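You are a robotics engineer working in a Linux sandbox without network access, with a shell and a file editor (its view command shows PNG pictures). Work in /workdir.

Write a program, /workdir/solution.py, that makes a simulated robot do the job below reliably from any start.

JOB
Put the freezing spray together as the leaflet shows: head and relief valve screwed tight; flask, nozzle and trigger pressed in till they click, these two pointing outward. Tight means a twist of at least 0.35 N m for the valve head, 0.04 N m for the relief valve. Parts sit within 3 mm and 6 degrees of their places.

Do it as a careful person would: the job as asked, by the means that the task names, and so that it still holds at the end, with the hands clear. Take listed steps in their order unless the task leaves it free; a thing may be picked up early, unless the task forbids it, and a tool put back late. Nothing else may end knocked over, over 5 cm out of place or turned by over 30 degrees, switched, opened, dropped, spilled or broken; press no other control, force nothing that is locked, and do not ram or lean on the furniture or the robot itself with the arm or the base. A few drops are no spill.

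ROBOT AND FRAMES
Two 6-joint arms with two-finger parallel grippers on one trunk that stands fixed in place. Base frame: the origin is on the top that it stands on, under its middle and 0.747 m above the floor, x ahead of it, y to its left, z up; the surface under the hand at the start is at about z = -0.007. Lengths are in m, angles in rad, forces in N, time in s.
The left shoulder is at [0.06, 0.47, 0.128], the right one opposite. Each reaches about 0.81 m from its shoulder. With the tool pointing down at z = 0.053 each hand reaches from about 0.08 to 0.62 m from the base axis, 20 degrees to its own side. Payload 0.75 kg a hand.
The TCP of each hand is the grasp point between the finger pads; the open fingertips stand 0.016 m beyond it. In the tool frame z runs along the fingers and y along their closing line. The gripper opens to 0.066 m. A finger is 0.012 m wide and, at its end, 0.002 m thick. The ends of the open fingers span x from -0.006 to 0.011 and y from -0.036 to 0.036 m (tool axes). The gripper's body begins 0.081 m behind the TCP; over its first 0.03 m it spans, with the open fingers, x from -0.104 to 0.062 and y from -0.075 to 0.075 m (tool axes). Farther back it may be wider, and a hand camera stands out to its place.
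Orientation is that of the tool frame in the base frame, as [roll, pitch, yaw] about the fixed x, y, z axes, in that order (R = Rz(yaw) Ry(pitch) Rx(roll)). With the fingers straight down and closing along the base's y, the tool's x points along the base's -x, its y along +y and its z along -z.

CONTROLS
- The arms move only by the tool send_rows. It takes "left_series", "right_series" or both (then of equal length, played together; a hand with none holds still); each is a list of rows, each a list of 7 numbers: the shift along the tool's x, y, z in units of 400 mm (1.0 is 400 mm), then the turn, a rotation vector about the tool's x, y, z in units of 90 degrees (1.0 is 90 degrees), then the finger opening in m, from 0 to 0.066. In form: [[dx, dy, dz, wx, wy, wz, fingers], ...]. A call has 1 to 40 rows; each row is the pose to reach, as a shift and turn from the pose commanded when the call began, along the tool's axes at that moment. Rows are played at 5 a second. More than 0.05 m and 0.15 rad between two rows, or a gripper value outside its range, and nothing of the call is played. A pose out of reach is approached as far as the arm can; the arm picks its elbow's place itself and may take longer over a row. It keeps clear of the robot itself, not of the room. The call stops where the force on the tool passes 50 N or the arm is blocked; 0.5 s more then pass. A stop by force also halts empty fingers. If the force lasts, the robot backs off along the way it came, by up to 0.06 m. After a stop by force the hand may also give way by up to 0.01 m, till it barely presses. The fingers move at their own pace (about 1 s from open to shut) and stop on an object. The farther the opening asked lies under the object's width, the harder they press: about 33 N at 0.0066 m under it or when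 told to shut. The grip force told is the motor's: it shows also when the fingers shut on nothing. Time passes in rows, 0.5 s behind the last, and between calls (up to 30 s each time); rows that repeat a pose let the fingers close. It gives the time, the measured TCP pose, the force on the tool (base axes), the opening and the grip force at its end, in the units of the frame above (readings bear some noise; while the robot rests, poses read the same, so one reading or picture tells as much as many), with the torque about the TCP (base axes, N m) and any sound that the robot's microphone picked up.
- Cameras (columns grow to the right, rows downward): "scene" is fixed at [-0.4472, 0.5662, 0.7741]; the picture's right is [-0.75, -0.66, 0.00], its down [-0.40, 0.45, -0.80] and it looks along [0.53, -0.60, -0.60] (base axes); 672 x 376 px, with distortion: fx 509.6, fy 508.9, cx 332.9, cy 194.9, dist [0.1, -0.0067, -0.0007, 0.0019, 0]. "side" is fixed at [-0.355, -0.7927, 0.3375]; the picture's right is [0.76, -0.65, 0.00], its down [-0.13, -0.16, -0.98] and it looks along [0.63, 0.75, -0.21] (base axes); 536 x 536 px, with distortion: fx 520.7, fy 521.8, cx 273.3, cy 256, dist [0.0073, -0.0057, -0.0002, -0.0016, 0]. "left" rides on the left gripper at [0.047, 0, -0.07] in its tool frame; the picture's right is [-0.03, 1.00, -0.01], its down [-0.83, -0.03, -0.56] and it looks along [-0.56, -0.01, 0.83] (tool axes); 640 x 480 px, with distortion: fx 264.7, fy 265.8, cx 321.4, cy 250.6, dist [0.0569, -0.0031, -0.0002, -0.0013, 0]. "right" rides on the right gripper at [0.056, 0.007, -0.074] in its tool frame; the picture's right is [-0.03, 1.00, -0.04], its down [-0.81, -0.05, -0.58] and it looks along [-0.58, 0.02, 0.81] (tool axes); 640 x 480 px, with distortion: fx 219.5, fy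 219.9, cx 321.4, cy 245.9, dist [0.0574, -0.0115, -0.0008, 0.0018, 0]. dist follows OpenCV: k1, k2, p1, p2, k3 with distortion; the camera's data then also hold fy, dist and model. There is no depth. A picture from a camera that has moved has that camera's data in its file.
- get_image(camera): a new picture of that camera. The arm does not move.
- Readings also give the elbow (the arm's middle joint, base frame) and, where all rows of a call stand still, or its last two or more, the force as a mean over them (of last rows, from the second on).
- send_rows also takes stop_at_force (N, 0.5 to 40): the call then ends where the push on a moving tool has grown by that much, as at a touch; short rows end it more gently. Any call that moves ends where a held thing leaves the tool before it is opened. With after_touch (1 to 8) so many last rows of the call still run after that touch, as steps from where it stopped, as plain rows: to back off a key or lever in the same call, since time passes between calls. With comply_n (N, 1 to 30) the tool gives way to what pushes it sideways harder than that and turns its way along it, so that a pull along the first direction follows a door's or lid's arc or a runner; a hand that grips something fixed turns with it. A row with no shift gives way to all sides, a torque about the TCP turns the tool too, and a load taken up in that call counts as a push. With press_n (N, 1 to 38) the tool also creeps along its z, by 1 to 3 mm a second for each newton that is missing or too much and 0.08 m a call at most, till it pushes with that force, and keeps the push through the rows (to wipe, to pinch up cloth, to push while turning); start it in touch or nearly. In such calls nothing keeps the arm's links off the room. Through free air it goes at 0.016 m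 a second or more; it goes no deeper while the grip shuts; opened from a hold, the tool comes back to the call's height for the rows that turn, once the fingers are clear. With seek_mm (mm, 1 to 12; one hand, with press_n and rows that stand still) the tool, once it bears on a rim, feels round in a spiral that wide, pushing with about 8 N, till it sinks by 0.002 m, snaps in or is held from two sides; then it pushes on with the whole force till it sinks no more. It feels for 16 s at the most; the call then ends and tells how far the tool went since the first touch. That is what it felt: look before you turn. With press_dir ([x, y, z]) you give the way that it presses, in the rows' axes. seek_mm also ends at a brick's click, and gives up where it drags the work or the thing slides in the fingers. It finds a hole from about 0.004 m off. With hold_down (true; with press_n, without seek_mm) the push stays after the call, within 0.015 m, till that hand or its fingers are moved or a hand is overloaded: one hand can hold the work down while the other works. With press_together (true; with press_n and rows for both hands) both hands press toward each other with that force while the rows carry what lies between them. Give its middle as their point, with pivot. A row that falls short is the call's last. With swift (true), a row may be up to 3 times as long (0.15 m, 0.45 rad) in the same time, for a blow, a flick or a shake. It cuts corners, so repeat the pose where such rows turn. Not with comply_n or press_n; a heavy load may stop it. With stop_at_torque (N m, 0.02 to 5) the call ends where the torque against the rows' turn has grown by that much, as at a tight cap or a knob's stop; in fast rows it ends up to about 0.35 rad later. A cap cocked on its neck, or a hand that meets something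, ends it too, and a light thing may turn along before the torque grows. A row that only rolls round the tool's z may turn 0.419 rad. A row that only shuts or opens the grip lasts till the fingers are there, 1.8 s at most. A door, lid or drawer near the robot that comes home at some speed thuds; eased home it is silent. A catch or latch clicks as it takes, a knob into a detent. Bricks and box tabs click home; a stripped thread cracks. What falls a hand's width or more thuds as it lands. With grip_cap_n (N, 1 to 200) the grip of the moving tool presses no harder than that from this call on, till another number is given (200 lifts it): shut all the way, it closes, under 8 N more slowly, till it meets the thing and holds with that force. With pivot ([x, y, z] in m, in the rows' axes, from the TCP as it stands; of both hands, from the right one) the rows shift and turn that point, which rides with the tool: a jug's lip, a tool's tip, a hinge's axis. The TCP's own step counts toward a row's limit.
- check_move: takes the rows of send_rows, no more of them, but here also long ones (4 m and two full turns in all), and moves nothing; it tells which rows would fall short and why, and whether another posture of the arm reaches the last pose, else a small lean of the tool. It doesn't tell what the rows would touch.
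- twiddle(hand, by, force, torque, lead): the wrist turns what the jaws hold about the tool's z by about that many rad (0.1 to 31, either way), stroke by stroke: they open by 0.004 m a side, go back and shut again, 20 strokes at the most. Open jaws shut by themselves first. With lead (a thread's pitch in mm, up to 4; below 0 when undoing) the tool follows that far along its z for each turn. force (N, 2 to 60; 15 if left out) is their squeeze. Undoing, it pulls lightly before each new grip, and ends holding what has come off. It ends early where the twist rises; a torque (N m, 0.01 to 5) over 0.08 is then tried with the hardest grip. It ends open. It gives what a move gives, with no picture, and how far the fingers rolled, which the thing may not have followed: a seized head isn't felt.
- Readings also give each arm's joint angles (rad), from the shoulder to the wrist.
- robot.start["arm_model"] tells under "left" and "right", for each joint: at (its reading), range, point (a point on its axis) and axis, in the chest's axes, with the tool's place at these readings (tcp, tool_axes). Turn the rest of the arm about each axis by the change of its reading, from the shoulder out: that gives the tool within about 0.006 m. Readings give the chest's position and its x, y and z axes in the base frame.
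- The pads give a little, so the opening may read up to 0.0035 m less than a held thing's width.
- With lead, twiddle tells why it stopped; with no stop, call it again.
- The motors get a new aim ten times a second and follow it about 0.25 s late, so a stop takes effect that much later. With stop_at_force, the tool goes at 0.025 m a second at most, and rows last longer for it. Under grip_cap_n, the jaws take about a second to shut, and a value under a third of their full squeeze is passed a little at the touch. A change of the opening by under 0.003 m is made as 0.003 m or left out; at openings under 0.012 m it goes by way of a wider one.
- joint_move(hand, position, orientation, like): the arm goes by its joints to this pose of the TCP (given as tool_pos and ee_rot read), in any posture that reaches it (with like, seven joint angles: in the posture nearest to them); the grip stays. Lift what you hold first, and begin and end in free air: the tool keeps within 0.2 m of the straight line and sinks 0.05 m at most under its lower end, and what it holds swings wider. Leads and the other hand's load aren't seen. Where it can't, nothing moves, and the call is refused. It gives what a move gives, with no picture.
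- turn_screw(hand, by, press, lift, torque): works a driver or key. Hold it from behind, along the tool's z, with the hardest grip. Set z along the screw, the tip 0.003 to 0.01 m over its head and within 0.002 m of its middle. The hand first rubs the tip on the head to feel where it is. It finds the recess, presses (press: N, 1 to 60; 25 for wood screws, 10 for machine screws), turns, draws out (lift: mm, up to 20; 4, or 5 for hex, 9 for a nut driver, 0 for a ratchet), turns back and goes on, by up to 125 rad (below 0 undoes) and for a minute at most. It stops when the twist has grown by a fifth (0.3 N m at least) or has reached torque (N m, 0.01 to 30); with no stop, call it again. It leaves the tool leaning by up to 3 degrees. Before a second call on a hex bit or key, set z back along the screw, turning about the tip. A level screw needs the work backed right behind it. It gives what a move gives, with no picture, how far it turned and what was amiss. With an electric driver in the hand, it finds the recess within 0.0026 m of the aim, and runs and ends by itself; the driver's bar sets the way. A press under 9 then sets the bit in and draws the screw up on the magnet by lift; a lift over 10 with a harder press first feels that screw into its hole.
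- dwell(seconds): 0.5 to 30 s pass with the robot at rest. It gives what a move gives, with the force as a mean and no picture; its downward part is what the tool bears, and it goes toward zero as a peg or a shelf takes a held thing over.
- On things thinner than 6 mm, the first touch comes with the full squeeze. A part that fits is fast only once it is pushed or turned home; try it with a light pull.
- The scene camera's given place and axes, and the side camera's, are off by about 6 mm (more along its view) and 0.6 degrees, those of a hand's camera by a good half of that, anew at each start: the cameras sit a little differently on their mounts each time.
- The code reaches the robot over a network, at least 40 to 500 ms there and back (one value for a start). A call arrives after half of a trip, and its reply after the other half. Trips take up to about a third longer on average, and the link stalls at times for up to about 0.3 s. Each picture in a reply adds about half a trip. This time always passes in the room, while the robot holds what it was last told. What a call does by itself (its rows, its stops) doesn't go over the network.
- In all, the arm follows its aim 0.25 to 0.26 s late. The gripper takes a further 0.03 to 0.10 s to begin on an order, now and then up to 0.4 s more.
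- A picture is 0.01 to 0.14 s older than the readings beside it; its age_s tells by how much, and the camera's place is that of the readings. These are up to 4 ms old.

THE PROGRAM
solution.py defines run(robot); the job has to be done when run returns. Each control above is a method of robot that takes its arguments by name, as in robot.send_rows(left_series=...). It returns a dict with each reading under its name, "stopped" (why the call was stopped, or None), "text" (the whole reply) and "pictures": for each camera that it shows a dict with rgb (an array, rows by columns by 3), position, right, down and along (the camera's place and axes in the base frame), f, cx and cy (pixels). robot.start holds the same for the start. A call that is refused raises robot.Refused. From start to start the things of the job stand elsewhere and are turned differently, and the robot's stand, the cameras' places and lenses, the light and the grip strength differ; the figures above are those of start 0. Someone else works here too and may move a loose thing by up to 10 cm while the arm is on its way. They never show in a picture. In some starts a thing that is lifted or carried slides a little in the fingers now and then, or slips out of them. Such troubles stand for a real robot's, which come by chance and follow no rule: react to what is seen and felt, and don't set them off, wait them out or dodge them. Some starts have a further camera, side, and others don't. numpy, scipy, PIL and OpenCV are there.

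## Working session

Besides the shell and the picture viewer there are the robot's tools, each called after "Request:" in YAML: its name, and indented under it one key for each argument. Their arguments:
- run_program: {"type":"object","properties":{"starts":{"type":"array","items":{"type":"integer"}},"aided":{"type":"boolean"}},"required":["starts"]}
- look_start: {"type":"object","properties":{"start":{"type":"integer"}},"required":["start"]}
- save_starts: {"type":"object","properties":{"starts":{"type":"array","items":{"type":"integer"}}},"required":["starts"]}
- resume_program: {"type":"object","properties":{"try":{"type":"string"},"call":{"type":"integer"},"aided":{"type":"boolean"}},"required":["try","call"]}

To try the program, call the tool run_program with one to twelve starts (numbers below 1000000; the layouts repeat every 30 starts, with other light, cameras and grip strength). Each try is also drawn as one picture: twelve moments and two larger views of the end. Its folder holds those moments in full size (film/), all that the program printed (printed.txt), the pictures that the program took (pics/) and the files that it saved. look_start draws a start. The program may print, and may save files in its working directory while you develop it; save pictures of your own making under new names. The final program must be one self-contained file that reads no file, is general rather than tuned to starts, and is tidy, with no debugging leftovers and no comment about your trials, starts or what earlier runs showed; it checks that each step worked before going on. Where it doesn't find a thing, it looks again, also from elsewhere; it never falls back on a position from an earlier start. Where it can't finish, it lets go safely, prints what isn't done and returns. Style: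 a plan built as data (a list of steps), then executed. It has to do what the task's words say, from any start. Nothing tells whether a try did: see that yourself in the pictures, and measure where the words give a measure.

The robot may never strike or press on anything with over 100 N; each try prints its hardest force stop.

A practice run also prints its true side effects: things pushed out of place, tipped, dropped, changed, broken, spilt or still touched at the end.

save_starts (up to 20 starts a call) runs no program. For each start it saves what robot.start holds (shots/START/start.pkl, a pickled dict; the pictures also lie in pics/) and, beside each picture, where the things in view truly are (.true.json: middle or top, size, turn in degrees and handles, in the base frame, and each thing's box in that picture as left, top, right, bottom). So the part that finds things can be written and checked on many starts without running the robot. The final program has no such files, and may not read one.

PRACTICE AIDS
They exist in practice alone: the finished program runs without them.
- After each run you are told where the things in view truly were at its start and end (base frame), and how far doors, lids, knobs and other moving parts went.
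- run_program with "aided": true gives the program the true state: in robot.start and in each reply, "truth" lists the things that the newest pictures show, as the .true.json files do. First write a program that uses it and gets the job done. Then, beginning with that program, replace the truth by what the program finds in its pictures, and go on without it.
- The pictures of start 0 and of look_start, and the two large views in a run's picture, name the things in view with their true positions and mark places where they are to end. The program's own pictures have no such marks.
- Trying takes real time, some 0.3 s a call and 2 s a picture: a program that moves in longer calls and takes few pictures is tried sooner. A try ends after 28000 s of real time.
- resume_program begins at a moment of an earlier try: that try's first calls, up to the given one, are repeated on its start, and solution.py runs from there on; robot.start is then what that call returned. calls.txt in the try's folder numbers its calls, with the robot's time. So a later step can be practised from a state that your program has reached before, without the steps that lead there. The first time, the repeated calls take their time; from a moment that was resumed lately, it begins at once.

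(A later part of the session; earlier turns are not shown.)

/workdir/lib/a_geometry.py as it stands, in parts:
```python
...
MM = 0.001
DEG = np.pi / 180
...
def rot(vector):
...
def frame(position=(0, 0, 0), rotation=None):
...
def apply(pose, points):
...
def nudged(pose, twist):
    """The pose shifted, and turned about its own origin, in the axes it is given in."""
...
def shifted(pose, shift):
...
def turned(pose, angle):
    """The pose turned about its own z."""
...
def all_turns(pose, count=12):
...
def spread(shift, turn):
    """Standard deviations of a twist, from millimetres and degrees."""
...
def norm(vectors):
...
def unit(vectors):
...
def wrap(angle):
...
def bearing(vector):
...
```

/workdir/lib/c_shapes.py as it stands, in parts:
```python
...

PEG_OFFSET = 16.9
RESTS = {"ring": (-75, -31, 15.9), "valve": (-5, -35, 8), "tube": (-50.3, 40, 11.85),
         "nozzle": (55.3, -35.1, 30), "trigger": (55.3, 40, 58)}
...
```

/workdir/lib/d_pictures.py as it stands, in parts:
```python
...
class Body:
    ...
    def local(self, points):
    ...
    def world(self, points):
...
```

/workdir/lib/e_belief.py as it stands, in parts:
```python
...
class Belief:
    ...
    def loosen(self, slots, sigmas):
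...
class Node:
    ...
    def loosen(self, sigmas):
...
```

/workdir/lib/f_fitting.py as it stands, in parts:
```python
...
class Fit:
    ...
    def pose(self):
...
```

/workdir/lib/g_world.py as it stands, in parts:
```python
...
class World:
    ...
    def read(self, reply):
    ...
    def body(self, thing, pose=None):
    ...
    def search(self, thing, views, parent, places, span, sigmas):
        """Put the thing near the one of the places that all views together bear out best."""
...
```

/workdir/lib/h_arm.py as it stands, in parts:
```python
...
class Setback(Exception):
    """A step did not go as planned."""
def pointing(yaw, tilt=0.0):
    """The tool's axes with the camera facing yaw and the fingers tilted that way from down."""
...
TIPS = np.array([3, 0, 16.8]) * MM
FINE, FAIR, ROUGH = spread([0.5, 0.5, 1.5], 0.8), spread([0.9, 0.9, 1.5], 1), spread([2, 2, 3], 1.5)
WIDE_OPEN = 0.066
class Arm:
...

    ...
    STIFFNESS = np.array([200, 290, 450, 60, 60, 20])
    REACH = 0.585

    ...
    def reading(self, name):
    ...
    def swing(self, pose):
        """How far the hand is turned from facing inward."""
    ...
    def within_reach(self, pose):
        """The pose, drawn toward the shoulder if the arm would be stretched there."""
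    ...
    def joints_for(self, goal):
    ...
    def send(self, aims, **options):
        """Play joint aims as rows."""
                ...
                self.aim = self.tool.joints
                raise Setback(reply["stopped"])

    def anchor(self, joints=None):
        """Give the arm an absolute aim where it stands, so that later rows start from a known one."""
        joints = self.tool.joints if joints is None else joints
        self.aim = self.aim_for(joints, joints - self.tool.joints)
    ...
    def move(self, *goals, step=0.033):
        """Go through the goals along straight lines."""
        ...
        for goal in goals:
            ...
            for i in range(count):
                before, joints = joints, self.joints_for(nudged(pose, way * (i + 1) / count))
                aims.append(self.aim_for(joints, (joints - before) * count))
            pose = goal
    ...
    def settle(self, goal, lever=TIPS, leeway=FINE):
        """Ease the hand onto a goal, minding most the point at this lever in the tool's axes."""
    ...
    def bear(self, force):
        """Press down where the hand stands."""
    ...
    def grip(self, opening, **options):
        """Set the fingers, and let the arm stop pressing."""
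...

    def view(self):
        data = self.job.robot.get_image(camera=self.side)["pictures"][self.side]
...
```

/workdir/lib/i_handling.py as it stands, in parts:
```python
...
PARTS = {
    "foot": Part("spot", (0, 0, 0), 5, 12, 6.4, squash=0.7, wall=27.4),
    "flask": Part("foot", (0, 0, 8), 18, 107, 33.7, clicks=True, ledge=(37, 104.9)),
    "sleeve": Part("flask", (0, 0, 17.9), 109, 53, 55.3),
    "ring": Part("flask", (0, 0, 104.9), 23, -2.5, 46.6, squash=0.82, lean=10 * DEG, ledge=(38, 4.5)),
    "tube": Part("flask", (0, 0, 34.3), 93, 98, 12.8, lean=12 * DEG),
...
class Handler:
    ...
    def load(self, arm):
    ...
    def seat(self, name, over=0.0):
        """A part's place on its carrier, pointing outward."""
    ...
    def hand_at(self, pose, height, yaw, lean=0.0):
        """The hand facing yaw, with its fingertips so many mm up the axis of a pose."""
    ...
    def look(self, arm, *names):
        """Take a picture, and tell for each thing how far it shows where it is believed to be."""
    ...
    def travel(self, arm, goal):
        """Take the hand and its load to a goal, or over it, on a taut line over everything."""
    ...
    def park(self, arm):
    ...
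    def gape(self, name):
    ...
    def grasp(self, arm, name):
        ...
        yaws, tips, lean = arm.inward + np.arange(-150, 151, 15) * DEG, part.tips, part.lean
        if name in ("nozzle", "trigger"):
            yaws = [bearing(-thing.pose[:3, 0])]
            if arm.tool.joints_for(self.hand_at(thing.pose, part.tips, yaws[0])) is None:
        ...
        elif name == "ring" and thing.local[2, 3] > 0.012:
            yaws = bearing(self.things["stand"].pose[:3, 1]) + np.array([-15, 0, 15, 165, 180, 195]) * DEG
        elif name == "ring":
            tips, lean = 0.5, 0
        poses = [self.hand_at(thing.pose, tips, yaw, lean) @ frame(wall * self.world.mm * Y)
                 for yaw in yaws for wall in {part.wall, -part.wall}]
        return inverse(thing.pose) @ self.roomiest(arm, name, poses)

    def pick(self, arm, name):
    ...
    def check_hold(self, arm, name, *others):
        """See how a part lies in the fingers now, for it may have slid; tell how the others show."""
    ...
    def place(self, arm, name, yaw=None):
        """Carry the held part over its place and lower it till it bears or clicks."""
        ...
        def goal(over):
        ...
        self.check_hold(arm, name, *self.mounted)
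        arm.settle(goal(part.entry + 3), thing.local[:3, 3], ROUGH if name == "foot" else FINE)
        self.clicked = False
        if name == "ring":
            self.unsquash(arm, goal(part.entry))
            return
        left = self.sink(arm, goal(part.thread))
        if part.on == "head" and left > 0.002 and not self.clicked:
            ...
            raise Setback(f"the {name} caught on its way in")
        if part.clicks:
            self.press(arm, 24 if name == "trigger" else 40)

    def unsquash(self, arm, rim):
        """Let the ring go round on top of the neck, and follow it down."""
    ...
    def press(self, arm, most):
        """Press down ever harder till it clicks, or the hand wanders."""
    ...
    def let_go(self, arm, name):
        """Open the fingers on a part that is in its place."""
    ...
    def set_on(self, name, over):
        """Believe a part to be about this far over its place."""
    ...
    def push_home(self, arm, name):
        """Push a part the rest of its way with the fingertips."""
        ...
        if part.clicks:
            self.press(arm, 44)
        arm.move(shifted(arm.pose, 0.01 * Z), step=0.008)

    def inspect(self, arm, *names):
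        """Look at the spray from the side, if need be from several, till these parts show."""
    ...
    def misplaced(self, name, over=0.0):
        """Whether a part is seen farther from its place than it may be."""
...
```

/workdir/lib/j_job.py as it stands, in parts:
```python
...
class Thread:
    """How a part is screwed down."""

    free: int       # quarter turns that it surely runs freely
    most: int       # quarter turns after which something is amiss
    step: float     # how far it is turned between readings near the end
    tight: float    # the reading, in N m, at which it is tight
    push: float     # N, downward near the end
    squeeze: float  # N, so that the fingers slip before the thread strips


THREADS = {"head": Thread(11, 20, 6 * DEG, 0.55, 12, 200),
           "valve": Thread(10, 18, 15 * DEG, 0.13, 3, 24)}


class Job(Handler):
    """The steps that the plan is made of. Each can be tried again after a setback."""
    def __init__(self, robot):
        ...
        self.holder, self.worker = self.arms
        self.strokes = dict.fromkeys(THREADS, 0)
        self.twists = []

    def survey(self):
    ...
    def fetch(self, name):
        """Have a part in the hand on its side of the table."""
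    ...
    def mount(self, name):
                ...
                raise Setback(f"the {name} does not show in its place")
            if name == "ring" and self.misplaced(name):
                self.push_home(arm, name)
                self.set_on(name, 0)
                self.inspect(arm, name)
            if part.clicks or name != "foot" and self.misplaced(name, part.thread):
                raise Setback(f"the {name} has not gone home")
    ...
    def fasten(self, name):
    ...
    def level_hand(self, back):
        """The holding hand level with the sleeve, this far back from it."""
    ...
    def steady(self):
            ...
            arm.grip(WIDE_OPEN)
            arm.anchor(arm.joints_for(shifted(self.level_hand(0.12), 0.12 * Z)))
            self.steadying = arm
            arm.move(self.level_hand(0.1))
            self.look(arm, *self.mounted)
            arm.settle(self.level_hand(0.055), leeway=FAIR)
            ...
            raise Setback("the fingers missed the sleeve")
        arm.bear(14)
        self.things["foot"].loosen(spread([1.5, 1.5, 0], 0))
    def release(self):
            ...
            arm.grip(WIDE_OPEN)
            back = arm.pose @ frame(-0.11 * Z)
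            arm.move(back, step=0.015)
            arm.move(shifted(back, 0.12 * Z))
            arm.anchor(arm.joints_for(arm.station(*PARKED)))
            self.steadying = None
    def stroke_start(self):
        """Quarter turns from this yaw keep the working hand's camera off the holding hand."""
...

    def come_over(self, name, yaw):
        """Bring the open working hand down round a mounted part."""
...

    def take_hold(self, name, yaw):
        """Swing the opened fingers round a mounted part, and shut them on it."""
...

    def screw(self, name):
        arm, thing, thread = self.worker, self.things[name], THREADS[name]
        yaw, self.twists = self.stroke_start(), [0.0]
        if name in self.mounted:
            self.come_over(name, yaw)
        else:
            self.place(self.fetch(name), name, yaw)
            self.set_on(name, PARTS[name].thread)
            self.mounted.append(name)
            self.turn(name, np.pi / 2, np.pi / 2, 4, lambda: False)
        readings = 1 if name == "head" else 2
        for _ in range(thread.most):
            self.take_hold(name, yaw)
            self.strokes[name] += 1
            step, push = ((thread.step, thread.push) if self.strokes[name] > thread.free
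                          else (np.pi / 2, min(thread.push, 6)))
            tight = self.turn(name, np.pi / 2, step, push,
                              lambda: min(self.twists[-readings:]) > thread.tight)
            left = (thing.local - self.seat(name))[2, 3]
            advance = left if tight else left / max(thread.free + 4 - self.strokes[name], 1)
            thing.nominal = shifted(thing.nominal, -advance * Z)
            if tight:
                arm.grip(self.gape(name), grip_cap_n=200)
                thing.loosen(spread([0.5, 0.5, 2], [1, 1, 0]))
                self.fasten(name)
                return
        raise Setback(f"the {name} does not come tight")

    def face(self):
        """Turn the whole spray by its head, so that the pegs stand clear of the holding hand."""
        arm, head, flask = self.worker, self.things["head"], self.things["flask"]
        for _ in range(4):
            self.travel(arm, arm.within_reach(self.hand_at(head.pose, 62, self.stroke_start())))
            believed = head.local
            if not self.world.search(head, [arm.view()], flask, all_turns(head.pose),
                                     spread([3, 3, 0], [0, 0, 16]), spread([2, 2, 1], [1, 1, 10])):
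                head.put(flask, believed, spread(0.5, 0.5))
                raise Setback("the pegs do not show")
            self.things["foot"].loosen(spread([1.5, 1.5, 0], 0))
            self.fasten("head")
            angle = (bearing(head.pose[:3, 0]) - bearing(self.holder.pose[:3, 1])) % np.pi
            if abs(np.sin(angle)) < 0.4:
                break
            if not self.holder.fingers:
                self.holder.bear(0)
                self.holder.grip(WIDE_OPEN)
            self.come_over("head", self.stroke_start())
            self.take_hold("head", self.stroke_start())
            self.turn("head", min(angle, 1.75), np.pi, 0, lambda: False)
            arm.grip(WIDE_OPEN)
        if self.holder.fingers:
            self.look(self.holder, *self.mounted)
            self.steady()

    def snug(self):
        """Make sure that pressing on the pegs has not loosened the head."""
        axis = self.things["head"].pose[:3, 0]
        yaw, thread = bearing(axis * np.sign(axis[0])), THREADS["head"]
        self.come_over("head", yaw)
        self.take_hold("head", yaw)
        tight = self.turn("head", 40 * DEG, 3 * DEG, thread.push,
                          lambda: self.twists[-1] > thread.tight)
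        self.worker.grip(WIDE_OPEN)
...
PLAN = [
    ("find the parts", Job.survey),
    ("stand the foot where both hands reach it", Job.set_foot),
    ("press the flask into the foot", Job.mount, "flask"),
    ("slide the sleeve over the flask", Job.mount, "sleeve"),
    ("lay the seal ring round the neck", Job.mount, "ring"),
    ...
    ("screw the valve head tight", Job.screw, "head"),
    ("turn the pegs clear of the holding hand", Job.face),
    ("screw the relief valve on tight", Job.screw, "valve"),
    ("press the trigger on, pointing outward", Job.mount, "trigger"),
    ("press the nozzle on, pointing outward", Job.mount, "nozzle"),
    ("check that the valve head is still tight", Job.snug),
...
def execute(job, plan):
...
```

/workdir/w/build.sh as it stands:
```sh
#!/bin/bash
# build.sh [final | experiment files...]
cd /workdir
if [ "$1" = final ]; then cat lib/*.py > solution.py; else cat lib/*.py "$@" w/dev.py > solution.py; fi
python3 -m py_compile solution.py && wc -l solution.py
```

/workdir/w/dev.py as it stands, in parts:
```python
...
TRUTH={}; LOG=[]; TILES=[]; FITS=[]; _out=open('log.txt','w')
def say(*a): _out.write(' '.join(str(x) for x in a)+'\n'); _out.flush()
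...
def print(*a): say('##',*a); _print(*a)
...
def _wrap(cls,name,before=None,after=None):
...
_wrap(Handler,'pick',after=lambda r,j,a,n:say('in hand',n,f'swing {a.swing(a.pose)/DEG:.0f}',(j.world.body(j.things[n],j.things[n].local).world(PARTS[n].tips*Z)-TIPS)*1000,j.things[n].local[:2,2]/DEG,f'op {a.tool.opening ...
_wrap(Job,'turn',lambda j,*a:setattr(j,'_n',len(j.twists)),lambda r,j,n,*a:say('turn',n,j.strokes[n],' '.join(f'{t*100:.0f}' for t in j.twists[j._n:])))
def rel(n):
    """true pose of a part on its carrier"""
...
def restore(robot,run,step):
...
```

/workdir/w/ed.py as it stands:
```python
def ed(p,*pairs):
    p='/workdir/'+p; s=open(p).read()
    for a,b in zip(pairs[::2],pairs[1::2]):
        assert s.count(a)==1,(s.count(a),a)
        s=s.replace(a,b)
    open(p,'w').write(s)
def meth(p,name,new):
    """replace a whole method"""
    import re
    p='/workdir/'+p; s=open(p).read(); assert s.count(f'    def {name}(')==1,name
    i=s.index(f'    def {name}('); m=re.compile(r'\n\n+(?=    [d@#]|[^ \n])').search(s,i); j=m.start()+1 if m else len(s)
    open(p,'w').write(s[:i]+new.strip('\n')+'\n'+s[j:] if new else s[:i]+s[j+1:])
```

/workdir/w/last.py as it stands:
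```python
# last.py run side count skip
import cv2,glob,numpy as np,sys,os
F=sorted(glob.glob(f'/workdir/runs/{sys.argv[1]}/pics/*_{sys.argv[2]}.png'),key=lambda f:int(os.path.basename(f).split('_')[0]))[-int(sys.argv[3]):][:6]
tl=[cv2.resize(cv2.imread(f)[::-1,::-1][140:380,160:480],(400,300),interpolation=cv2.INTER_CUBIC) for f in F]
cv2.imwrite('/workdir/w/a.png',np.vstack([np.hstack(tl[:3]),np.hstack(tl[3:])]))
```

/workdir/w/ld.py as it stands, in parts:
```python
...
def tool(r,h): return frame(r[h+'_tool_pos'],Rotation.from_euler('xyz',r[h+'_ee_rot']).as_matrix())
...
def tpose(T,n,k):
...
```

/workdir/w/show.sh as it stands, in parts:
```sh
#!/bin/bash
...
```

Request:
resume_program:
  try: "038_start1"
  call: 176
  aided: true

```text
start 1: the program ran to its end; ended at 310 s after 56 calls; force stops 0; side effects: none; picture: runs/040_start1/film.png
truly, at the start (base frame, m): spray foot middle [0.159, 0.143, 0.011], turned -103.0 degrees; insulating sleeve middle [0.232, 0.305, 0.034], turned -83.0 degrees; seal ring middle [0.138, -0.112, 0.015]; dip tube middle [0.205, -0.143, 0.061], turned 33.0 degrees; spray flask middle [0.318, 0.161, 0.06], turned -113.0 degrees; valve head middle [0.161, 0.309, 0.022], turned -108.0 degrees; relief valve middle [0.134, -0.172, 0.021], turned 35.0 degrees; spray nozzle middle [0.115, -0.262, 0.045], turned -98.0 degrees; spray trigger middle [0.189, -0.259, 0.041], turned 82.0 degrees; leaflet middle [0.47, 0.034, 0.128], turned -98.0 degrees; spray parts stand middle [0.16, -0.186, 0.048], turned -98.0 degrees; drying beads tub middle [0.427, -0.572, 0.035], turned -159.0 degrees
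truly, at the end (base frame, m): spray foot middle [0.121, 0.01, 0.011], turned -109.0 degrees; insulating sleeve middle [0.121, 0.01, 0.06], turned -38.0 degrees; seal ring middle [0.119, 0.01, 0.11]; dip tube middle [0.205, -0.144, 0.061], turned 33.0 degrees; spray flask middle [0.121, 0.01, 0.068], turned -112.0 degrees; valve head middle [0.161, 0.309, 0.022], turned -108.0 degrees; relief valve middle [0.134, -0.172, 0.021], turned 35.0 degrees; spray nozzle middle [0.115, -0.262, 0.045], turned -98.0 degrees; spray trigger middle [0.189, -0.259, 0.041], turned 82.0 degrees; spray parts stand middle [0.16, -0.186, 0.048], turned -98.0 degrees; leaflet middle [0.47, 0.034, 0.128], turned -98.0 degrees
57 calls, 43 s, cpu 3 s
```

```bash
cd /workdir && w/show.sh runs/040_start1 170 | head -20; python3 w/last.py 040_start1 right 6
```

```text
set()
RING [ 13. -17. -13.  17.  14. -17. -12.  16.  -3. -11. -15.  -1.] top 5 <flask [0.121, 0.01, 0.068] y-112.0 t0 z[0.006, 0.129]>
r 8 [-0.1  0.1  1.4]
RING [ 13. -17. -13.  17.  14. -17. -12.  16.  -3. -11. -15.  -1.] top 5 <flask [0.121, 0.01, 0.068] y-112.0 t0 z[0.006, 0.129]>
r 11 [-0.1 -0.6  0.1]
RING [ 13. -17. -13.  17.  14. -17. -12.  16.  -3. -11. -15.  -1.] top 5 <flask [0.121, 0.01, 0.068] y-112.0 t0 z[0.006, 0.129]>
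r 14 [ 1.   1.2 -0.1]
RING [ 10. -18. -21.  16.  13. -21. -16.  16. -18. -16. -15. -18.] top -18 <flask [0.121, 0.01, 0.068] y-112.0 t0 z[0.006, 0.129]>
r 17 [-0.3  0.2 -0. ]
RING [ 10. -18. -21.  16.  13. -21. -16.  16. -18. -16. -15. -18.] top -18 <flask [0.121, 0.01, 0.068] y-112.0 t0 z[0.006, 0.129]>
r 19 [-0.1  0.7  0.1]
RING [ 10. -18. -21.  16.  13. -21. -16.  16. -18. -16. -15. -18.] top -18 <flask [0.121, 0.01, 0.068] y-112.0 t0 z[0.006, 0.129]>
set()
RING [ 10. -18. -21.  16.  13. -21. -16.  16. -18. -16. -15. -18.] top -18 <flask [0.121, 0.01, 0.068] y-112.0 t0 z[0.006, 0.129]>
## 57 calls, 43 s, cpu 3 s
```

View /workdir/w/a.png

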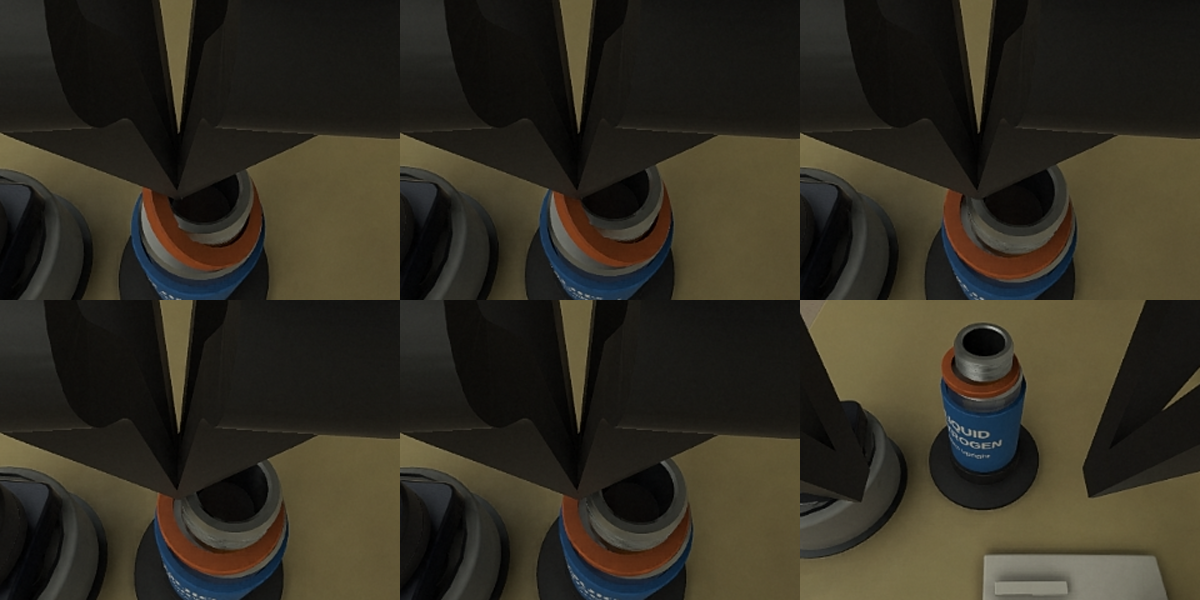

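```bash
cd /workdir && cat > w/ring.py <<'EOF'
import pickle,numpy as np,sys
np.set_printoptions(precision=1,suppress=True,linewidth=200)
for run in sys.argv[1:]:
    L=pickle.load(open(f'/workdir/runs/{run}/log.pkl','rb')); R=[]
    for i,r in enumerate(L):
        T={t['name']:t for t in r.get('truth',[])}
        if not all(n in T for n in('seal ring','spray flask','valve head','dip tube')): continue
        t,f,h=T['seal ring'],T['spray flask'],T['valve head']
        if np.hypot(*(np.subtract(t['centre'],f['centre'])[:2]))>.012 or f['tilt']>0 or t['top_z']>f['foot_top_z'][1]-.01: continue
        on=np.hypot(*(np.subtract(h['centre'],f['centre'])[:2]))<.004 and h['centre'][2]<.145
        o=np.r_[(np.array(f['centre'][:2])+2*np.array((h if on else f)['centre'][:2]))/3,f['foot_top_z'][1]]
        c=(np.array(t['corners'])-o)*1000; s=np.linalg.lstsq(np.c_[2*c[:,:2],np.ones(4)],(c[:,:2]**2).sum(1),rcond=None)[0]
        R.append([i,on*(h['foot_top_z'][0]-o[2])*1000,*((t['centre']-o)*1000),*s[:2],np.sqrt(s[2]+s[0]**2+s[1]**2),*np.sort(np.hypot(*c[:,:2].T)),c[:,2].min(),c[:,2].max()])
    R=np.array(R); print(run,'call headz centre circum r radii zmin zmax')
    for c in np.array_split(R,min(8,len(R))): print(c.mean(0))
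    print(R[-1])
EOF
python3 w/ring.py 038_start0 038_start7
```

```text
038_start0 call headz centre circum r radii zmin zmax
[161.5   0.    0.9  -1.9 -19.8   1.4  -2.4  22.3  19.9  21.5  22.   25.5 -21.7 -18.8]
[223.5  -3.    0.7  -2.  -20.    1.3  -2.5  22.1  19.7  21.5  22.   25.1 -22.  -19. ]
[353.1 -13.3   0.7  -1.6 -20.    0.9  -1.7  22.1  20.3  21.6  22.1  24.2 -21.5 -18.5]
[587.4 -16.7   0.9  -1.7 -20.    1.   -2.   22.   20.   21.4  22.2  24.4 -21.1 -18.9]
[666.3 -18.   -1.7  -0.1 -20.   -1.9  -0.3  22.1  20.1  20.5  23.5  25.4 -22.  -19.2]
[736.8 -18.1  -2.    2.1 -20.   -2.5   1.6  22.1  19.9  20.5  23.5  25.4 -21.6 -18.5]
[818.  -18.   -2.    2.5 -20.   -2.5   1.8  22.1  19.7  20.5  23.6  25.5 -21.1 -18. ]
[879.  -18.   -2.6   2.  -20.   -2.5   1.4  22.1  19.7  20.7  23.7  25.2 -22.  -18.9]
[909.  -18.   -2.    2.  -20.   -2.6   1.7  22.1  20.1  20.2  23.8  25.5 -22.  -19. ]
038_start7 call headz centre circum r radii zmin zmax
[174.    0.    1.8   0.2 -18.9   1.4   0.   21.   19.   21.1  21.4  22.4 -19.8 -19.6]
[201.    0.    2.    0.  -19.    1.6  -0.1  21.   19.   21.2  21.4  22.2 -20.  -19.9]
[228.    0.    2.    0.  -19.    1.6  -0.2  21.   19.   21.2  21.4  22.2 -20.  -17.2]
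[255.   -8.2   2.   -0.1 -19.    1.6   0.4  21.   19.   20.6  21.9  22.2 -20.  -17. ]
[282.  -12.1   2.    0.  -18.6   2.1   0.5  21.   18.5  20.8  21.9  22.7 -20.1 -17.1]
[308.5 -14.1   2.1   0.  -18.9   1.9   0.4  21.1  18.9  21.2  22.2  22.5 -20.7 -17.8]
[335.  -16.7   1.9  -0.9 -19.    1.7  -1.   21.   18.4  20.5  22.4  22.9 -21.  -18.3]
[361.5 -17.   -1.5  -2.4 -19.   -1.   -2.   21.3  19.1  19.7  22.6  24.9 -20.2 -17.2]
[374.  -17.   -4.    0.  -19.   -3.2  -0.3  21.1  18.9  19.4  22.7  24.7 -20.  -17. ]
```

```bash
cd /workdir && export OMP_NUM_THREADS=1 OPENBLAS_NUM_THREADS=1; cat > w/off.py <<'EOF'
# offline job from a checkpoint: exec this, then j=job_at(run,step,call)
import os; os.makedirs('/tmp/off',exist_ok=True); os.chdir('/tmp/off')
exec(open('/workdir/w/ld.py').read()); _tile,_tpose=tile,tpose
exec(open('/workdir/w/dev.py').read()); print=_print
class Fake:
    Refused=KeyError
def job_at(run,step,call=None):
    j=restore(Fake(),run,step); L=pickle.load(open(f'/workdir/runs/{run}/log.pkl','rb')); j.L=L
    if call: j.reply=L[call]; j.world.read(j.reply)
    return j
EOF
cat > /tmp/t.py <<'EOF'
exec(open('/workdir/w/off.py').read())
j=job_at('038_start7',9,366); a=j.worker
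print(a.pose[:3,3]*1000,a.swing(a.pose)/DEG,a.tool.linkage.limits.T,a.tool.joints*100)
print(a.tool.linkage.points*1000,a.tool.linkage.axes*100,a.tool.linkage.tool*1000)
def mv(*g,**k):
    for p in g:
        q=a.tool.joints_for(p); print(p[:3,3]*1000,round(a.swing(p)/DEG),norm(apply(p,-.2*Z)-a.tool.shoulder),q if q is None else q*100)
a.move=mv
g=a.within_reach(j.hand_at(j.things['head'].pose,62,j.stroke_start())); print(g[:3,3]*1000)
j.travel(a,g)
print(j.holder.pose*1000)
EOF
python3 /tmp/t.py
```

```text
[ 98.7 -54.2 132.8] 60.24083411495767 [[-3.1 -1.8  0.  -3.1 -1.8 -3.1]
 [ 3.1  1.2  3.1  3.1  2.2  3.1]] [148.4  62.3  96.3   2.1 158.3  87.1]
[[ 60.  470.   80.1]
 [ 60.  470.  128.1]
 [170.5 319.4 370.3]
 [288.  159.3 394.3]
 [346.7  79.2 406.3]
 [345.6  80.6 301.6]] [[   0.     0.  -100. ]
 [  80.6   59.2    0. ]
 [  80.6   59.2    0. ]
 [ -58.7   80.   -12. ]
 [  80.6   59.1   -0.1]
 [   1.1   -1.3  100. ]] [[-1000.      1.5    -9.8   344.6]
 [    1.4   999.9    13.2    81.8]
 [    9.8    13.2  -999.9   206.6]
 [    0.      0.      0.   1000. ]]
[ 96.8 -31.7 179.4]
[ 98.7 -54.2 237.1] 60 0.6346097879197389 None
[ 98.6 -53.6 237.1] 63 0.6341105057166962 None
[ 98.5 -51.7 235.6] 71 0.6317652276787341 None
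[ 98.2 -48.6 229.6] 85 0.6259367400110396 [148.6  71.4  46.8   1.9 198.8 130.5]
[ 97.9 -45.4 223.7] 99 0.6201233619876442 [148.6  66.4  58.3   1.9 192.4 154.8]
[ 97.9 -44.8 222.1] 102 0.618751328101434 [148.6  65.4  60.5   1.9 191.1 159.6]
[ 97.7 -42.9 216. ] 110 0.613873878093471 [148.6  62.7  67.5   1.8 186.8 174.1]
[ 97.3 -37.3 197.7] 135 0.599353932458881 [148.6  56.9  83.9   1.8 176.3 217.7]
[ 96.8 -31.7 179.4] 160 0.585 [148.5  52.9  96.9   1.8 167.4 261.3]
[[  -1.9 -995.9   90.6   97.8]
 [-137.1   90.   986.5  -49.9]
 [-990.6  -10.5 -136.7   85.9]
 [   0.     0.     0.  1000. ]]
```

```bash
cd /workdir && cat > /tmp/e.py <<'EOF'
exec(open('/workdir/w/ed.py').read())
ed('lib/h_arm.py','REACH = 0.585','REACH = 0.59',
'''                raise Setback(reply["stopped"])
''','''                raise Setback(reply["stopped"])
            if "out of reach" in reply["text"]:
                self.anchor()
                raise Setback(f"the {self.side} arm fell short")
''',
'''                before, joints = joints, self.joints_for(nudged(pose, way * (i + 1) / count))
''','''                passing = self.within_reach(nudged(pose, way * (i + 1) / count))
                before, joints = joints, self.joints_for(passing)
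''',
'''    def view(self):''','''    def roll(self, angle, opening, **options):
        """Set the fingers, then turn the last joint alone, clockwise as seen from the wrist."""
        lead = [self.aim] * 2 * (opening != self.fingers)
        sense = np.sign(self.tool.jacobian[3:, 5] @ self.pose[:3, 2]) * np.eye(6)[5]
        shares = np.linspace(0, angle, int(abs(angle) / 0.33) + 2)[1:]
        self.fingers = opening
        self.send(lead + [self.aim + sense * share for share in (*shares, angle)], **options)

    def view(self):''')
J='lib/j_job.py'
ed(J,'''    free: int       # quarter turns that it surely runs freely
    most: int       # quarter turns after which something is amiss
    step: float     # how far it is turned between readings near the end
    tight: float    # the reading, in N m, at which it is tight
    push: float     # N, downward near the end
    squeeze: float  # N, so that the fingers slip before the thread strips
''','''    pitch: float    # mm
    seated: float   # the twist read, in N m, once it no longer runs freely
    tight: float    # the twist read once it is tight, with a margin for the wrist's friction
    push: float     # N, with which each hand bears down while it is tightened
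    squeeze: float  # N, so that the fingers slip before the thread strips
''','''THREADS = {"head": Thread(11, 20, 6 * DEG, 0.55, 12, 200),
           "valve": Thread(10, 18, 15 * DEG, 0.13, 3, 24)}
''','''THREADS = {"head": Thread(2, 0.17, 0.52, 12, 200), "valve": Thread(1, 0.11, 0.13, 5, 24)}
RESTING_PUSH = 6
''','''        self.strokes = dict.fromkeys(THREADS, 0)
        self.twists = []
''','','''            arm.anchor(arm.joints_for(shifted(self.level_hand(0.12), 0.12 * Z)))
            self.steadying = arm
            arm.move(self.level_hand(0.1))
''','''            arm.anchor(arm.joints_for(shifted(self.level_hand(0.11), 0.13 * Z)))
            self.steadying = arm
            arm.move(self.level_hand(0.07))
''','arm.bear(14)','arm.bear(RESTING_PUSH)','''            back = arm.pose @ frame(-0.11 * Z)
            arm.move(back, step=0.015)
            arm.move(shifted(back, 0.12 * Z))
''','''            back = arm.pose @ frame(-0.07 * Z)
            arm.move(back, step=0.015)
            arm.move(shifted(back @ frame(-0.04 * Z), 0.13 * Z))
''','''            if name == "ring" and self.misplaced(name):
                self.push_home(arm, name)
                self.set_on(name, 0)
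                self.inspect(arm, name)
''','''            if name == "ring":
                self.bed_ring(arm)
''','''    ("turn the pegs clear of the holding hand", Job.face),
    ("screw the relief valve on tight", Job.screw, "valve"),
''','''    ("screw the relief valve on tight", Job.screw, "valve"),
    ("turn the pegs clear of the holding hand", Job.face),
''')
meth(J,'come_over','''
    def over_axis(self, name, yaw, clear=0.0):
        """The working hand with its own axis on that of a mounted part."""
        return self.hand_at(self.things[name].pose, PARTS[name].tips + clear, yaw) @ frame(TIPS * X)

    def come_over(self, name, yaw):
        """Bring the open working hand down round a mounted part."""
        arm = self.worker
        arm.fingers = self.gape(name)
        self.travel(arm, arm.within_reach(self.over_axis(name, yaw, 55)))
        self.things[name].loosen(spread([0.5, 0.5, 1], [0.5, 0.5, 3]))
        self.look(arm, *self.mounted)
        arm.settle(self.over_axis(name, yaw, 35), leeway=FAIR)
        self.look(arm, *self.mounted)
        arm.move(self.over_axis(name, yaw, 2), step=0.01)
''')
meth(J,'take_hold','''
    def line_up(self, name, yaw):
        """Swing the opened fingers back round a mounted part, and centre them on it."""
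        arm = self.worker
        if not arm.fingers:
            arm.roll(wrap(arm.inward + arm.swing(arm.pose) - yaw), self.gape(name), grip_cap_n=200)
        self.things["foot"].loosen(spread([1, 1, 0], 0))
        self.things["head"].loosen(spread(0.2, [0, 0, 5]))
        self.things[name].loosen(spread([0, 0, 0.3], 0))
        self.look(arm, *self.mounted)
        arm.settle(self.over_axis(name, yaw), leeway=spread([1.2, 1.2, 1.5], 1.3))
''')
meth(J,'turn','''
    def turn(self, name, angle):
        """Grip a part, turn it clockwise, and tell the twist that it then takes."""
        arm = self.worker
        arm.roll(angle, 0, grip_cap_n=THREADS[name].squeeze)
        if abs(arm.tool.opening - PARTS[name].width * self.world.mm) > 0.0045:
            raise Setback(f"the fingers missed the {name}")
        self.things[name].nominal = turned(self.things[name].nominal, -angle)
        return arm.reading("wrist_torque")[2]
''')
meth(J,'screw','''
    def screw(self, name):
        """Run a part down by quarter turns. The lightly held flask turns along once it is seated."""
        thing, thread, yaw = self.things[name], THREADS[name], self.stroke_start()
        if name in self.mounted:
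            self.come_over(name, yaw)
        else:
            self.place(self.fetch(name), name, yaw)
            self.let_go(self.worker, name)
            self.mounted.append(name)
        twists = [0.0]
        while len(twists) <= 18 and min(twists[-2:]) < thread.seated:
            self.line_up(name, yaw)
            twists.append(self.turn(name, np.pi / 2))
            lead = min(thread.pitch / 4 * MM, (thing.local - self.seat(name))[2, 3])
            thing.nominal = shifted(thing.nominal, -lead * Z)
        self.tighten(name, yaw)
        thing.loosen(spread([0.5, 0.5, 2], [1, 1, 0]))
        self.fasten(name)

    def tighten(self, name, yaw):
        """Bear down with both hands, and turn a seated part in small steps till it is tight."""
        arm, thread = self.worker, THREADS[name]
        self.line_up(name, yaw)
        self.turn(name, 0)
        self.holder.bear(max(thread.push, RESTING_PUSH))
        arm.bear(thread.push)
        tight = any(self.turn(name, 2 * DEG) > thread.tight for _ in range(20))
        self.holder.bear(RESTING_PUSH)
        arm.grip(self.gape(name), grip_cap_n=200)
        if not tight:
            raise Setback(f"the {name} does not come tight")
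''')
meth(J,'face','''
    def face(self):
        """Turn the whole spray by its head, so that the pegs stand clear of the holding hand."""
        arm, head, yaw = self.worker, self.things["head"], self.stroke_start()
        for _ in range(4):
            self.travel(arm, arm.within_reach(self.over_axis("head", yaw, 60)))
            self.things["foot"].loosen(spread([1.5, 1.5, 0], 0))
            if not self.world.search(head, [arm.view()], head.parent, all_turns(head.pose),
                                     spread([3, 3, 0], [0, 0, 16]), spread([2, 2, 1], [1, 1, 10])):
                raise Setback("the pegs do not show")
            self.fasten("head")
            angle = (bearing(head.pose[:3, 0]) - bearing(self.holder.pose[:3, 1])) % np.pi
            if abs(np.sin(angle)) < 0.4:
                return
            self.come_over("head", yaw)
            self.holder.bear(0)
            strokes = int(angle / 1.75) + 1
            for _ in range(strokes):
                self.line_up("head", yaw)
                self.turn("head", angle / strokes)
            arm.grip(WIDE_OPEN)
            self.holder.bear(RESTING_PUSH)
        raise Setback("the spray does not turn")
''')
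meth(J,'snug','''
    def snug(self):
        """Make sure that pressing on the pegs has not loosened the head."""
        axis = self.things["head"].pose[:3, 0]
        yaw = bearing(axis * np.sign(axis[0]))
        self.come_over("head", yaw)
        self.tighten("head", yaw)
''')
H='lib/i_handling.py'
ed(H,'squash=0.82, lean=10 * DEG, ledge=(38, 4.5))','squash=0.84, lean=10 * DEG)',
'''        if name in ("nozzle", "trigger"):
            yaws = [bearing(-thing''','''        middle = thing.pose
        if name in ("nozzle", "trigger"):
            yaws = [bearing(-thing''',
'''            yaws = bearing(self.things["stand"].pose[:3, 1]) + np.array([-15, 0, 15, 165, 180, 195]) * DEG
''','''            stand = self.world.body(self.things["stand"])
            yaws = bearing(stand.pose[:3, 1]) + np.array([-6, 0, 6, 174, 180, 186]) * DEG
            off_bars = np.clip(RESTS[name][0] - stand.local(middle[:3, 3])[0], -3, 3)
            middle = shifted(middle, off_bars * self.world.mm * stand.pose[:3, 0])
''','poses = [self.hand_at(thing.pose, tips, yaw, lean)','poses = [self.hand_at(middle, tips, yaw, lean)',
'''        arm.settle(goal(part.entry + 3), thing.local[:3, 3], ROUGH if name == "foot" else FINE)
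        self.clicked = False
        if name == "ring":
            self.unsquash(arm, goal(part.entry))
            return
''','''        if name == "ring":
            self.slip_on(arm, lambda over: goal(part.entry + over))
            return
        arm.settle(goal(part.entry + 3), thing.local[:3, 3], ROUGH if name == "foot" else FINE)
        self.clicked = False
''','''        if part.clicks:
            self.press(arm, 44)
''','''        self.press(arm, 44)
''')
meth(H,'unsquash','''
    def slip_on(self, arm, goal):
        """Level the ring while the other hand looks on, and let it go round on top of the neck."""
        ring, onlooker = self.things["ring"], next(other for other in self.arms if other is not arm)
        neck = self.world.body(self.things["flask"]).world(RIM * Z)
        axes = pointing(bearing(neck - onlooker.tool.shoulder))
        self.travel(onlooker, frame(neck, axes) @ frame([0.22, 0, -0.02], rot(-25 * DEG * Y)))
        for over in (6, 3):
            ring.loosen(spread([1, 0.2, 1], [1, 8, 0]))
            self.look(onlooker, *self.mounted, "ring")
            arm.settle(goal(over), ring.local[:3, 3])
            self.check_hold(arm, "ring", *self.mounted)
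        arm.settle(goal(0), ring.local[:3, 3], spread([0.6, 0.6, 1.5], 2))
        for slack in (-3, 1.5):
            arm.grip((PARTS["ring"].width + slack) * self.world.mm)
        arm.move(goal(-13), step=0.004)
        self.park(onlooker)

    def bed_ring(self, arm):
        """Brush the ring off the neck's rim if it hangs there, and centre it on the shoulder."""
        ring, flask, mm = self.things["ring"], self.things["flask"], self.world.mm
        for _ in range(3):
            if (ring.local - self.seat("ring"))[2, 3] < 0.005:
                break
            high = unit((flask.pose[:3, 3] - ring.pose[:3, 3] - 0.02 * ring.pose[:3, 2]) * [1, 1, 0])
            yaw = arm.inward + wrap(2 * (bearing(high) + np.pi / 2 - arm.inward)) / 2
            self.travel(arm, self.hand_at(flask.pose, RIM + 18, yaw))
            self.look(arm, *self.mounted, "ring")
            arm.grip(0)
            for out, up in ((0, 8), (4, 1.3), (11, 1.3), (14, 1.3), (17, 1.3)):
                arm.settle(shifted(self.hand_at(flask.pose, RIM + up, yaw), out * mm * high),
                           leeway=spread(0.7, 1))
            self.set_on("ring", 0)
            self.inspect(arm, "ring")
        yaw = arm.inward + np.pi / 4
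        self.travel(arm, self.hand_at(flask.pose, RIM, yaw))
        self.look(arm, *self.mounted)
        arm.move(self.hand_at(flask.pose, 103, yaw) @ frame(TIPS * X), step=0.01)
        arm.settle(self.hand_at(flask.pose, 100, yaw) @ frame(TIPS * X), leeway=FAIR)
        for angle in (np.pi / 2, 0):
            arm.roll(0, PARTS["ring"].width * mm)
            arm.roll(angle, WIDE_OPEN)
        self.set_on("ring", 0)
        self.inspect(arm, "ring")
''')
ed('lib/c_shapes.py','PEG_OFFSET = 16.9\n','PEG_OFFSET, RIM = 16.9, 127\n')
ed('w/dev.py',"""_wrap(Job,'turn',lambda j,*a:setattr(j,'_n',len(j.twists)),lambda r,j,n,*a:say('turn',n,j.strokes[n],' '.join(f'{t*100:.0f}' for t in j.twists[j._n:])))""",
"""_wrap(Job,'turn',after=lambda r,j,n,a:say('turn',n,f'{a/DEG:.0f}: {r*100:.0f} hold {j.holder.reading("ft_force")[2]:.0f}',rel(n),TRUTH.get('spray foot','')))
_wrap(Handler,'inspect',after=lambda r,j,a,*N:say('seen',*[f"{n}{(j.things[n].local-j.seat(n))[:3,3]*1000}t{np.arccos(min(j.things[n].local[2,2],1))/DEG:.0f} / {rel(n)}" for n in N if n!='foot'],r or ''))
def _ringlog(r,j,a,*N):
    t=j.things['ring']
    if 'ring' in N and isinstance(t.parent,Tool) and TRUTH:
        c=np.array(TRUTH['seal ring']['corners']); n=unit(np.cross(c[2]-c[0],c[3]-c[1])); say('ring est',(t.pose-j.things['flask'].pose)[:3,3]*1000,t.pose[:2,2]/DEG,'true',(tpose('flask')[:3,3]-TRUTH['seal ring']['centre'])*-1000-2.2*Z,n[:2]*np.sign(n[2])/DEG)
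_wrap(Handler,'look',after=_ringlog)""")
EOF
python3 /tmp/e.py
python3 - <<'EOF'
exec(open('/workdir/w/ld.py').read())
print(pointing(0)@rot(-25*DEG*Y), pointing(0,25*DEG))
EOF
w/build.sh
```

```text
[[-0.91  0.    0.42]
 [ 0.    1.    0.  ]
 [-0.42  0.   -0.91]] [[-0.91  0.    0.42]
 [ 0.    1.    0.  ]
 [-0.42  0.   -0.91]]
2024 solution.py
```

```bash
cd /workdir && cat > w/x1.py <<'EOF'

def run(robot):
    j=restore(robot,'038_start1',4)
    j.worker.roll(1.57,0.03); j.worker.roll(-1.57,0.066)
    execute(j,PLAN[4:5])
EOF
w/build.sh w/x1.py
```

```text
2029 solution.py
```

Request:
resume_program:
  try: "038_start1"
  call: 139
  aided: true

```text
start 1: the program ran to its end; ended at 285 s after 59 calls; force stops 0; side effects: none; picture: runs/041_start1/film.png
truly, at the start (base frame, m): spray foot middle [0.159, 0.143, 0.011], turned -103.0 degrees; insulating sleeve middle [0.232, 0.305, 0.034], turned -83.0 degrees; seal ring middle [0.138, -0.112, 0.015]; dip tube middle [0.205, -0.143, 0.061], turned 33.0 degrees; spray flask middle [0.318, 0.161, 0.06], turned -113.0 degrees; valve head middle [0.161, 0.309, 0.022], turned -108.0 degrees; relief valve middle [0.134, -0.172, 0.021], turned 35.0 degrees; spray nozzle middle [0.115, -0.262, 0.045], turned -98.0 degrees; spray trigger middle [0.189, -0.259, 0.041], turned 82.0 degrees; leaflet middle [0.47, 0.034, 0.128], turned -98.0 degrees; spray parts stand middle [0.16, -0.186, 0.048], turned -98.0 degrees; drying beads tub middle [0.427, -0.572, 0.035], turned -159.0 degrees
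truly, at the end (base frame, m): spray foot middle [0.121, 0.01, 0.011], turned -109.0 degrees; insulating sleeve middle [0.121, 0.01, 0.06], turned -38.0 degrees; seal ring middle [0.119, 0.01, 0.11]; dip tube middle [0.205, -0.143, 0.061], turned 33.0 degrees; spray flask middle [0.121, 0.01, 0.068], turned -112.0 degrees; valve head middle [0.161, 0.309, 0.022], turned -108.0 degrees; relief valve middle [0.134, -0.172, 0.021], turned 35.0 degrees; spray nozzle middle [0.115, -0.262, 0.045], turned -98.0 degrees; spray trigger middle [0.189, -0.259, 0.041], turned 82.0 degrees; spray parts stand middle [0.16, -0.186, 0.048], turned -98.0 degrees; leaflet middle [0.47, 0.034, 0.128], turned -98.0 degrees
CRASH .py", line 1146, in roll
    lead = [self.aim] * 2 * (opening != self.fingers)
           ~~~~~~~~~~~~~~~^~~~~~~~~~~~~~~~~~~~~~~~~~~
TypeError: can't multiply sequence by non-int of type 'numpy.bool'

60 calls, 119 s, cpu 6 s
```

```bash
cd /workdir && head -3 runs/041_start1/log.txt | cut -c1-150; w/show.sh runs/041_start1 170 | head -40
```

```text
  140 t200.5  {right: 8} [ 177.5 -377.1  219.3] F [6.9, 2.8, 0.0] T [0.31, -0.24, -0.01] op30.0 g0.1
  141 t203.3  {right: 8} [ 176.5 -377.4  219.6] F [6.3, 3.1, 2.5] T [0.01, 0.15, -0.02] op66.0 g0.0
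== 4 mount ring call 141 real 144 k 0.972
== 4 mount ring call 141 real 144 k 0.972
ring est [  14.9 -120.1    9.7] [ 3.6 -0.7] true [  17.  -119.     6.8] [0. 0.]
in hand ring swing -92 [ 1.6 -0.1 -2.5] [-14.6  -1. ] op -7.0
ring est [  0.4  -0.7 132. ] [ 1.3 -1.1] true [ -1.    1.  130.8] [0. 0.]
ring est [  0.8  -0.5 132.1] [-4.5  0.5] true [ -1.    1.  129.8] [-3.4  0.9]
seen ring[ 0.3 -2.   0.3]t1 / ring[ 0.7 -1.9 -1.4]y112t0 
Traceback (most recent call last):
  File "solution.py", line 2022, in run
    try: _run(Spy(robot))
         ~~~~^^^^^^^^^^^^
  File "solution.py", line 1915, in run
    execute(j,PLAN[4:5])
    ~~~~~~~^^^^^^^^^^^^^
  File "solution.py", line 1897, in execute
    trouble = attempt(job, *step)
  File "solution.py", line 2016, in attempt
    r=_attempt(job,action,*a)
  File "solution.py", line 1888, in attempt
    action(job, *arguments)
    ~~~~~~^^^^^^^^^^^^^^^^^
  File "solution.py", line 1672, in mount
    self.bed_ring(arm)
    ~~~~~~~~~~~~~^^^^^
  File "solution.py", line 1480, in bed_ring
    arm.roll(0, PARTS["ring"].width * mm)
    ~~~~~~~~^^^^^^^^^^^^^^^^^^^^^^^^^^^^^
  File "solution.py", line 1146, in roll
    lead = [self.aim] * 2 * (opening != self.fingers)
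           ~~~~~~~~~~~~~~~^~~~~~~~~~~~~~~~~~~~~~~~~~~
TypeError: can't multiply sequence by non-int of type 'numpy.bool'

## CRASH .py", line 1146, in roll
    lead = [self.aim] * 2 * (opening != self.fingers)
           ~~~~~~~~~~~~~~~^~~~~~~~~~~~~~~~~~~~~~~~~~~
TypeError: can't multiply sequence by non-int of type 'numpy.bool'

## 60 calls, 119 s, cpu 6 s
```

```bash
cd /workdir && python3 - <<'EOF'
exec(open('/workdir/w/ed.py').read())
ed('lib/h_arm.py','lead = [self.aim] * 2 * (opening != self.fingers)','lead = [self.aim] * (0 if opening == self.fingers else 2)')
EOF
cat > w/x1.py <<'EOF'

def run(robot):
    execute(restore(robot,'038_start1',4),PLAN[4:])
EOF
w/build.sh w/x1.py
```

```text
2027 solution.py
```

Request:
resume_program:
  try: "038_start1"
  call: 139
  aided: true

```text
start 1: the program ran to its end; ended at 890 s after 457 calls; force stops 0; side effects: none; picture: runs/042_start1/film.png
truly, at the start (base frame, m): spray foot middle [0.159, 0.143, 0.011], turned -103.0 degrees; insulating sleeve middle [0.232, 0.305, 0.034], turned -83.0 degrees; seal ring middle [0.138, -0.112, 0.015]; dip tube middle [0.205, -0.143, 0.061], turned 33.0 degrees; spray flask middle [0.318, 0.161, 0.06], turned -113.0 degrees; valve head middle [0.161, 0.309, 0.022], turned -108.0 degrees; relief valve middle [0.134, -0.172, 0.021], turned 35.0 degrees; spray nozzle middle [0.115, -0.262, 0.045], turned -98.0 degrees; spray trigger middle [0.189, -0.259, 0.041], turned 82.0 degrees; leaflet middle [0.47, 0.034, 0.128], turned -98.0 degrees; spray parts stand middle [0.16, -0.186, 0.048], turned -98.0 degrees; drying beads tub middle [0.427, -0.572, 0.035], turned -159.0 degrees
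truly, at the end (base frame, m): spray foot middle [0.123, -0.003, 0.011], turned 20.0 degrees; insulating sleeve middle [0.123, -0.004, 0.06], turned -38.0 degrees; seal ring middle [0.124, -0.002, 0.11]; dip tube middle [0.123, -0.003, 0.091], turned 162.0 degrees; spray flask middle [0.123, -0.003, 0.068], turned 17.0 degrees; valve head middle [0.123, -0.003, 0.135], turned -168.0 degrees; relief valve middle [0.123, -0.003, 0.163], turned -67.0 degrees; spray nozzle middle [0.079, -0.013, 0.167], turned -166.0 degrees; spray trigger middle [0.154, 0.003, 0.135], turned -169.0 degrees; spray parts stand middle [0.16, -0.187, 0.048], turned -98.0 degrees; drying beads tub middle [0.427, -0.572, 0.035], turned -159.0 degrees
The spray is put together.
458 calls, 1567 s, cpu 53 s
```

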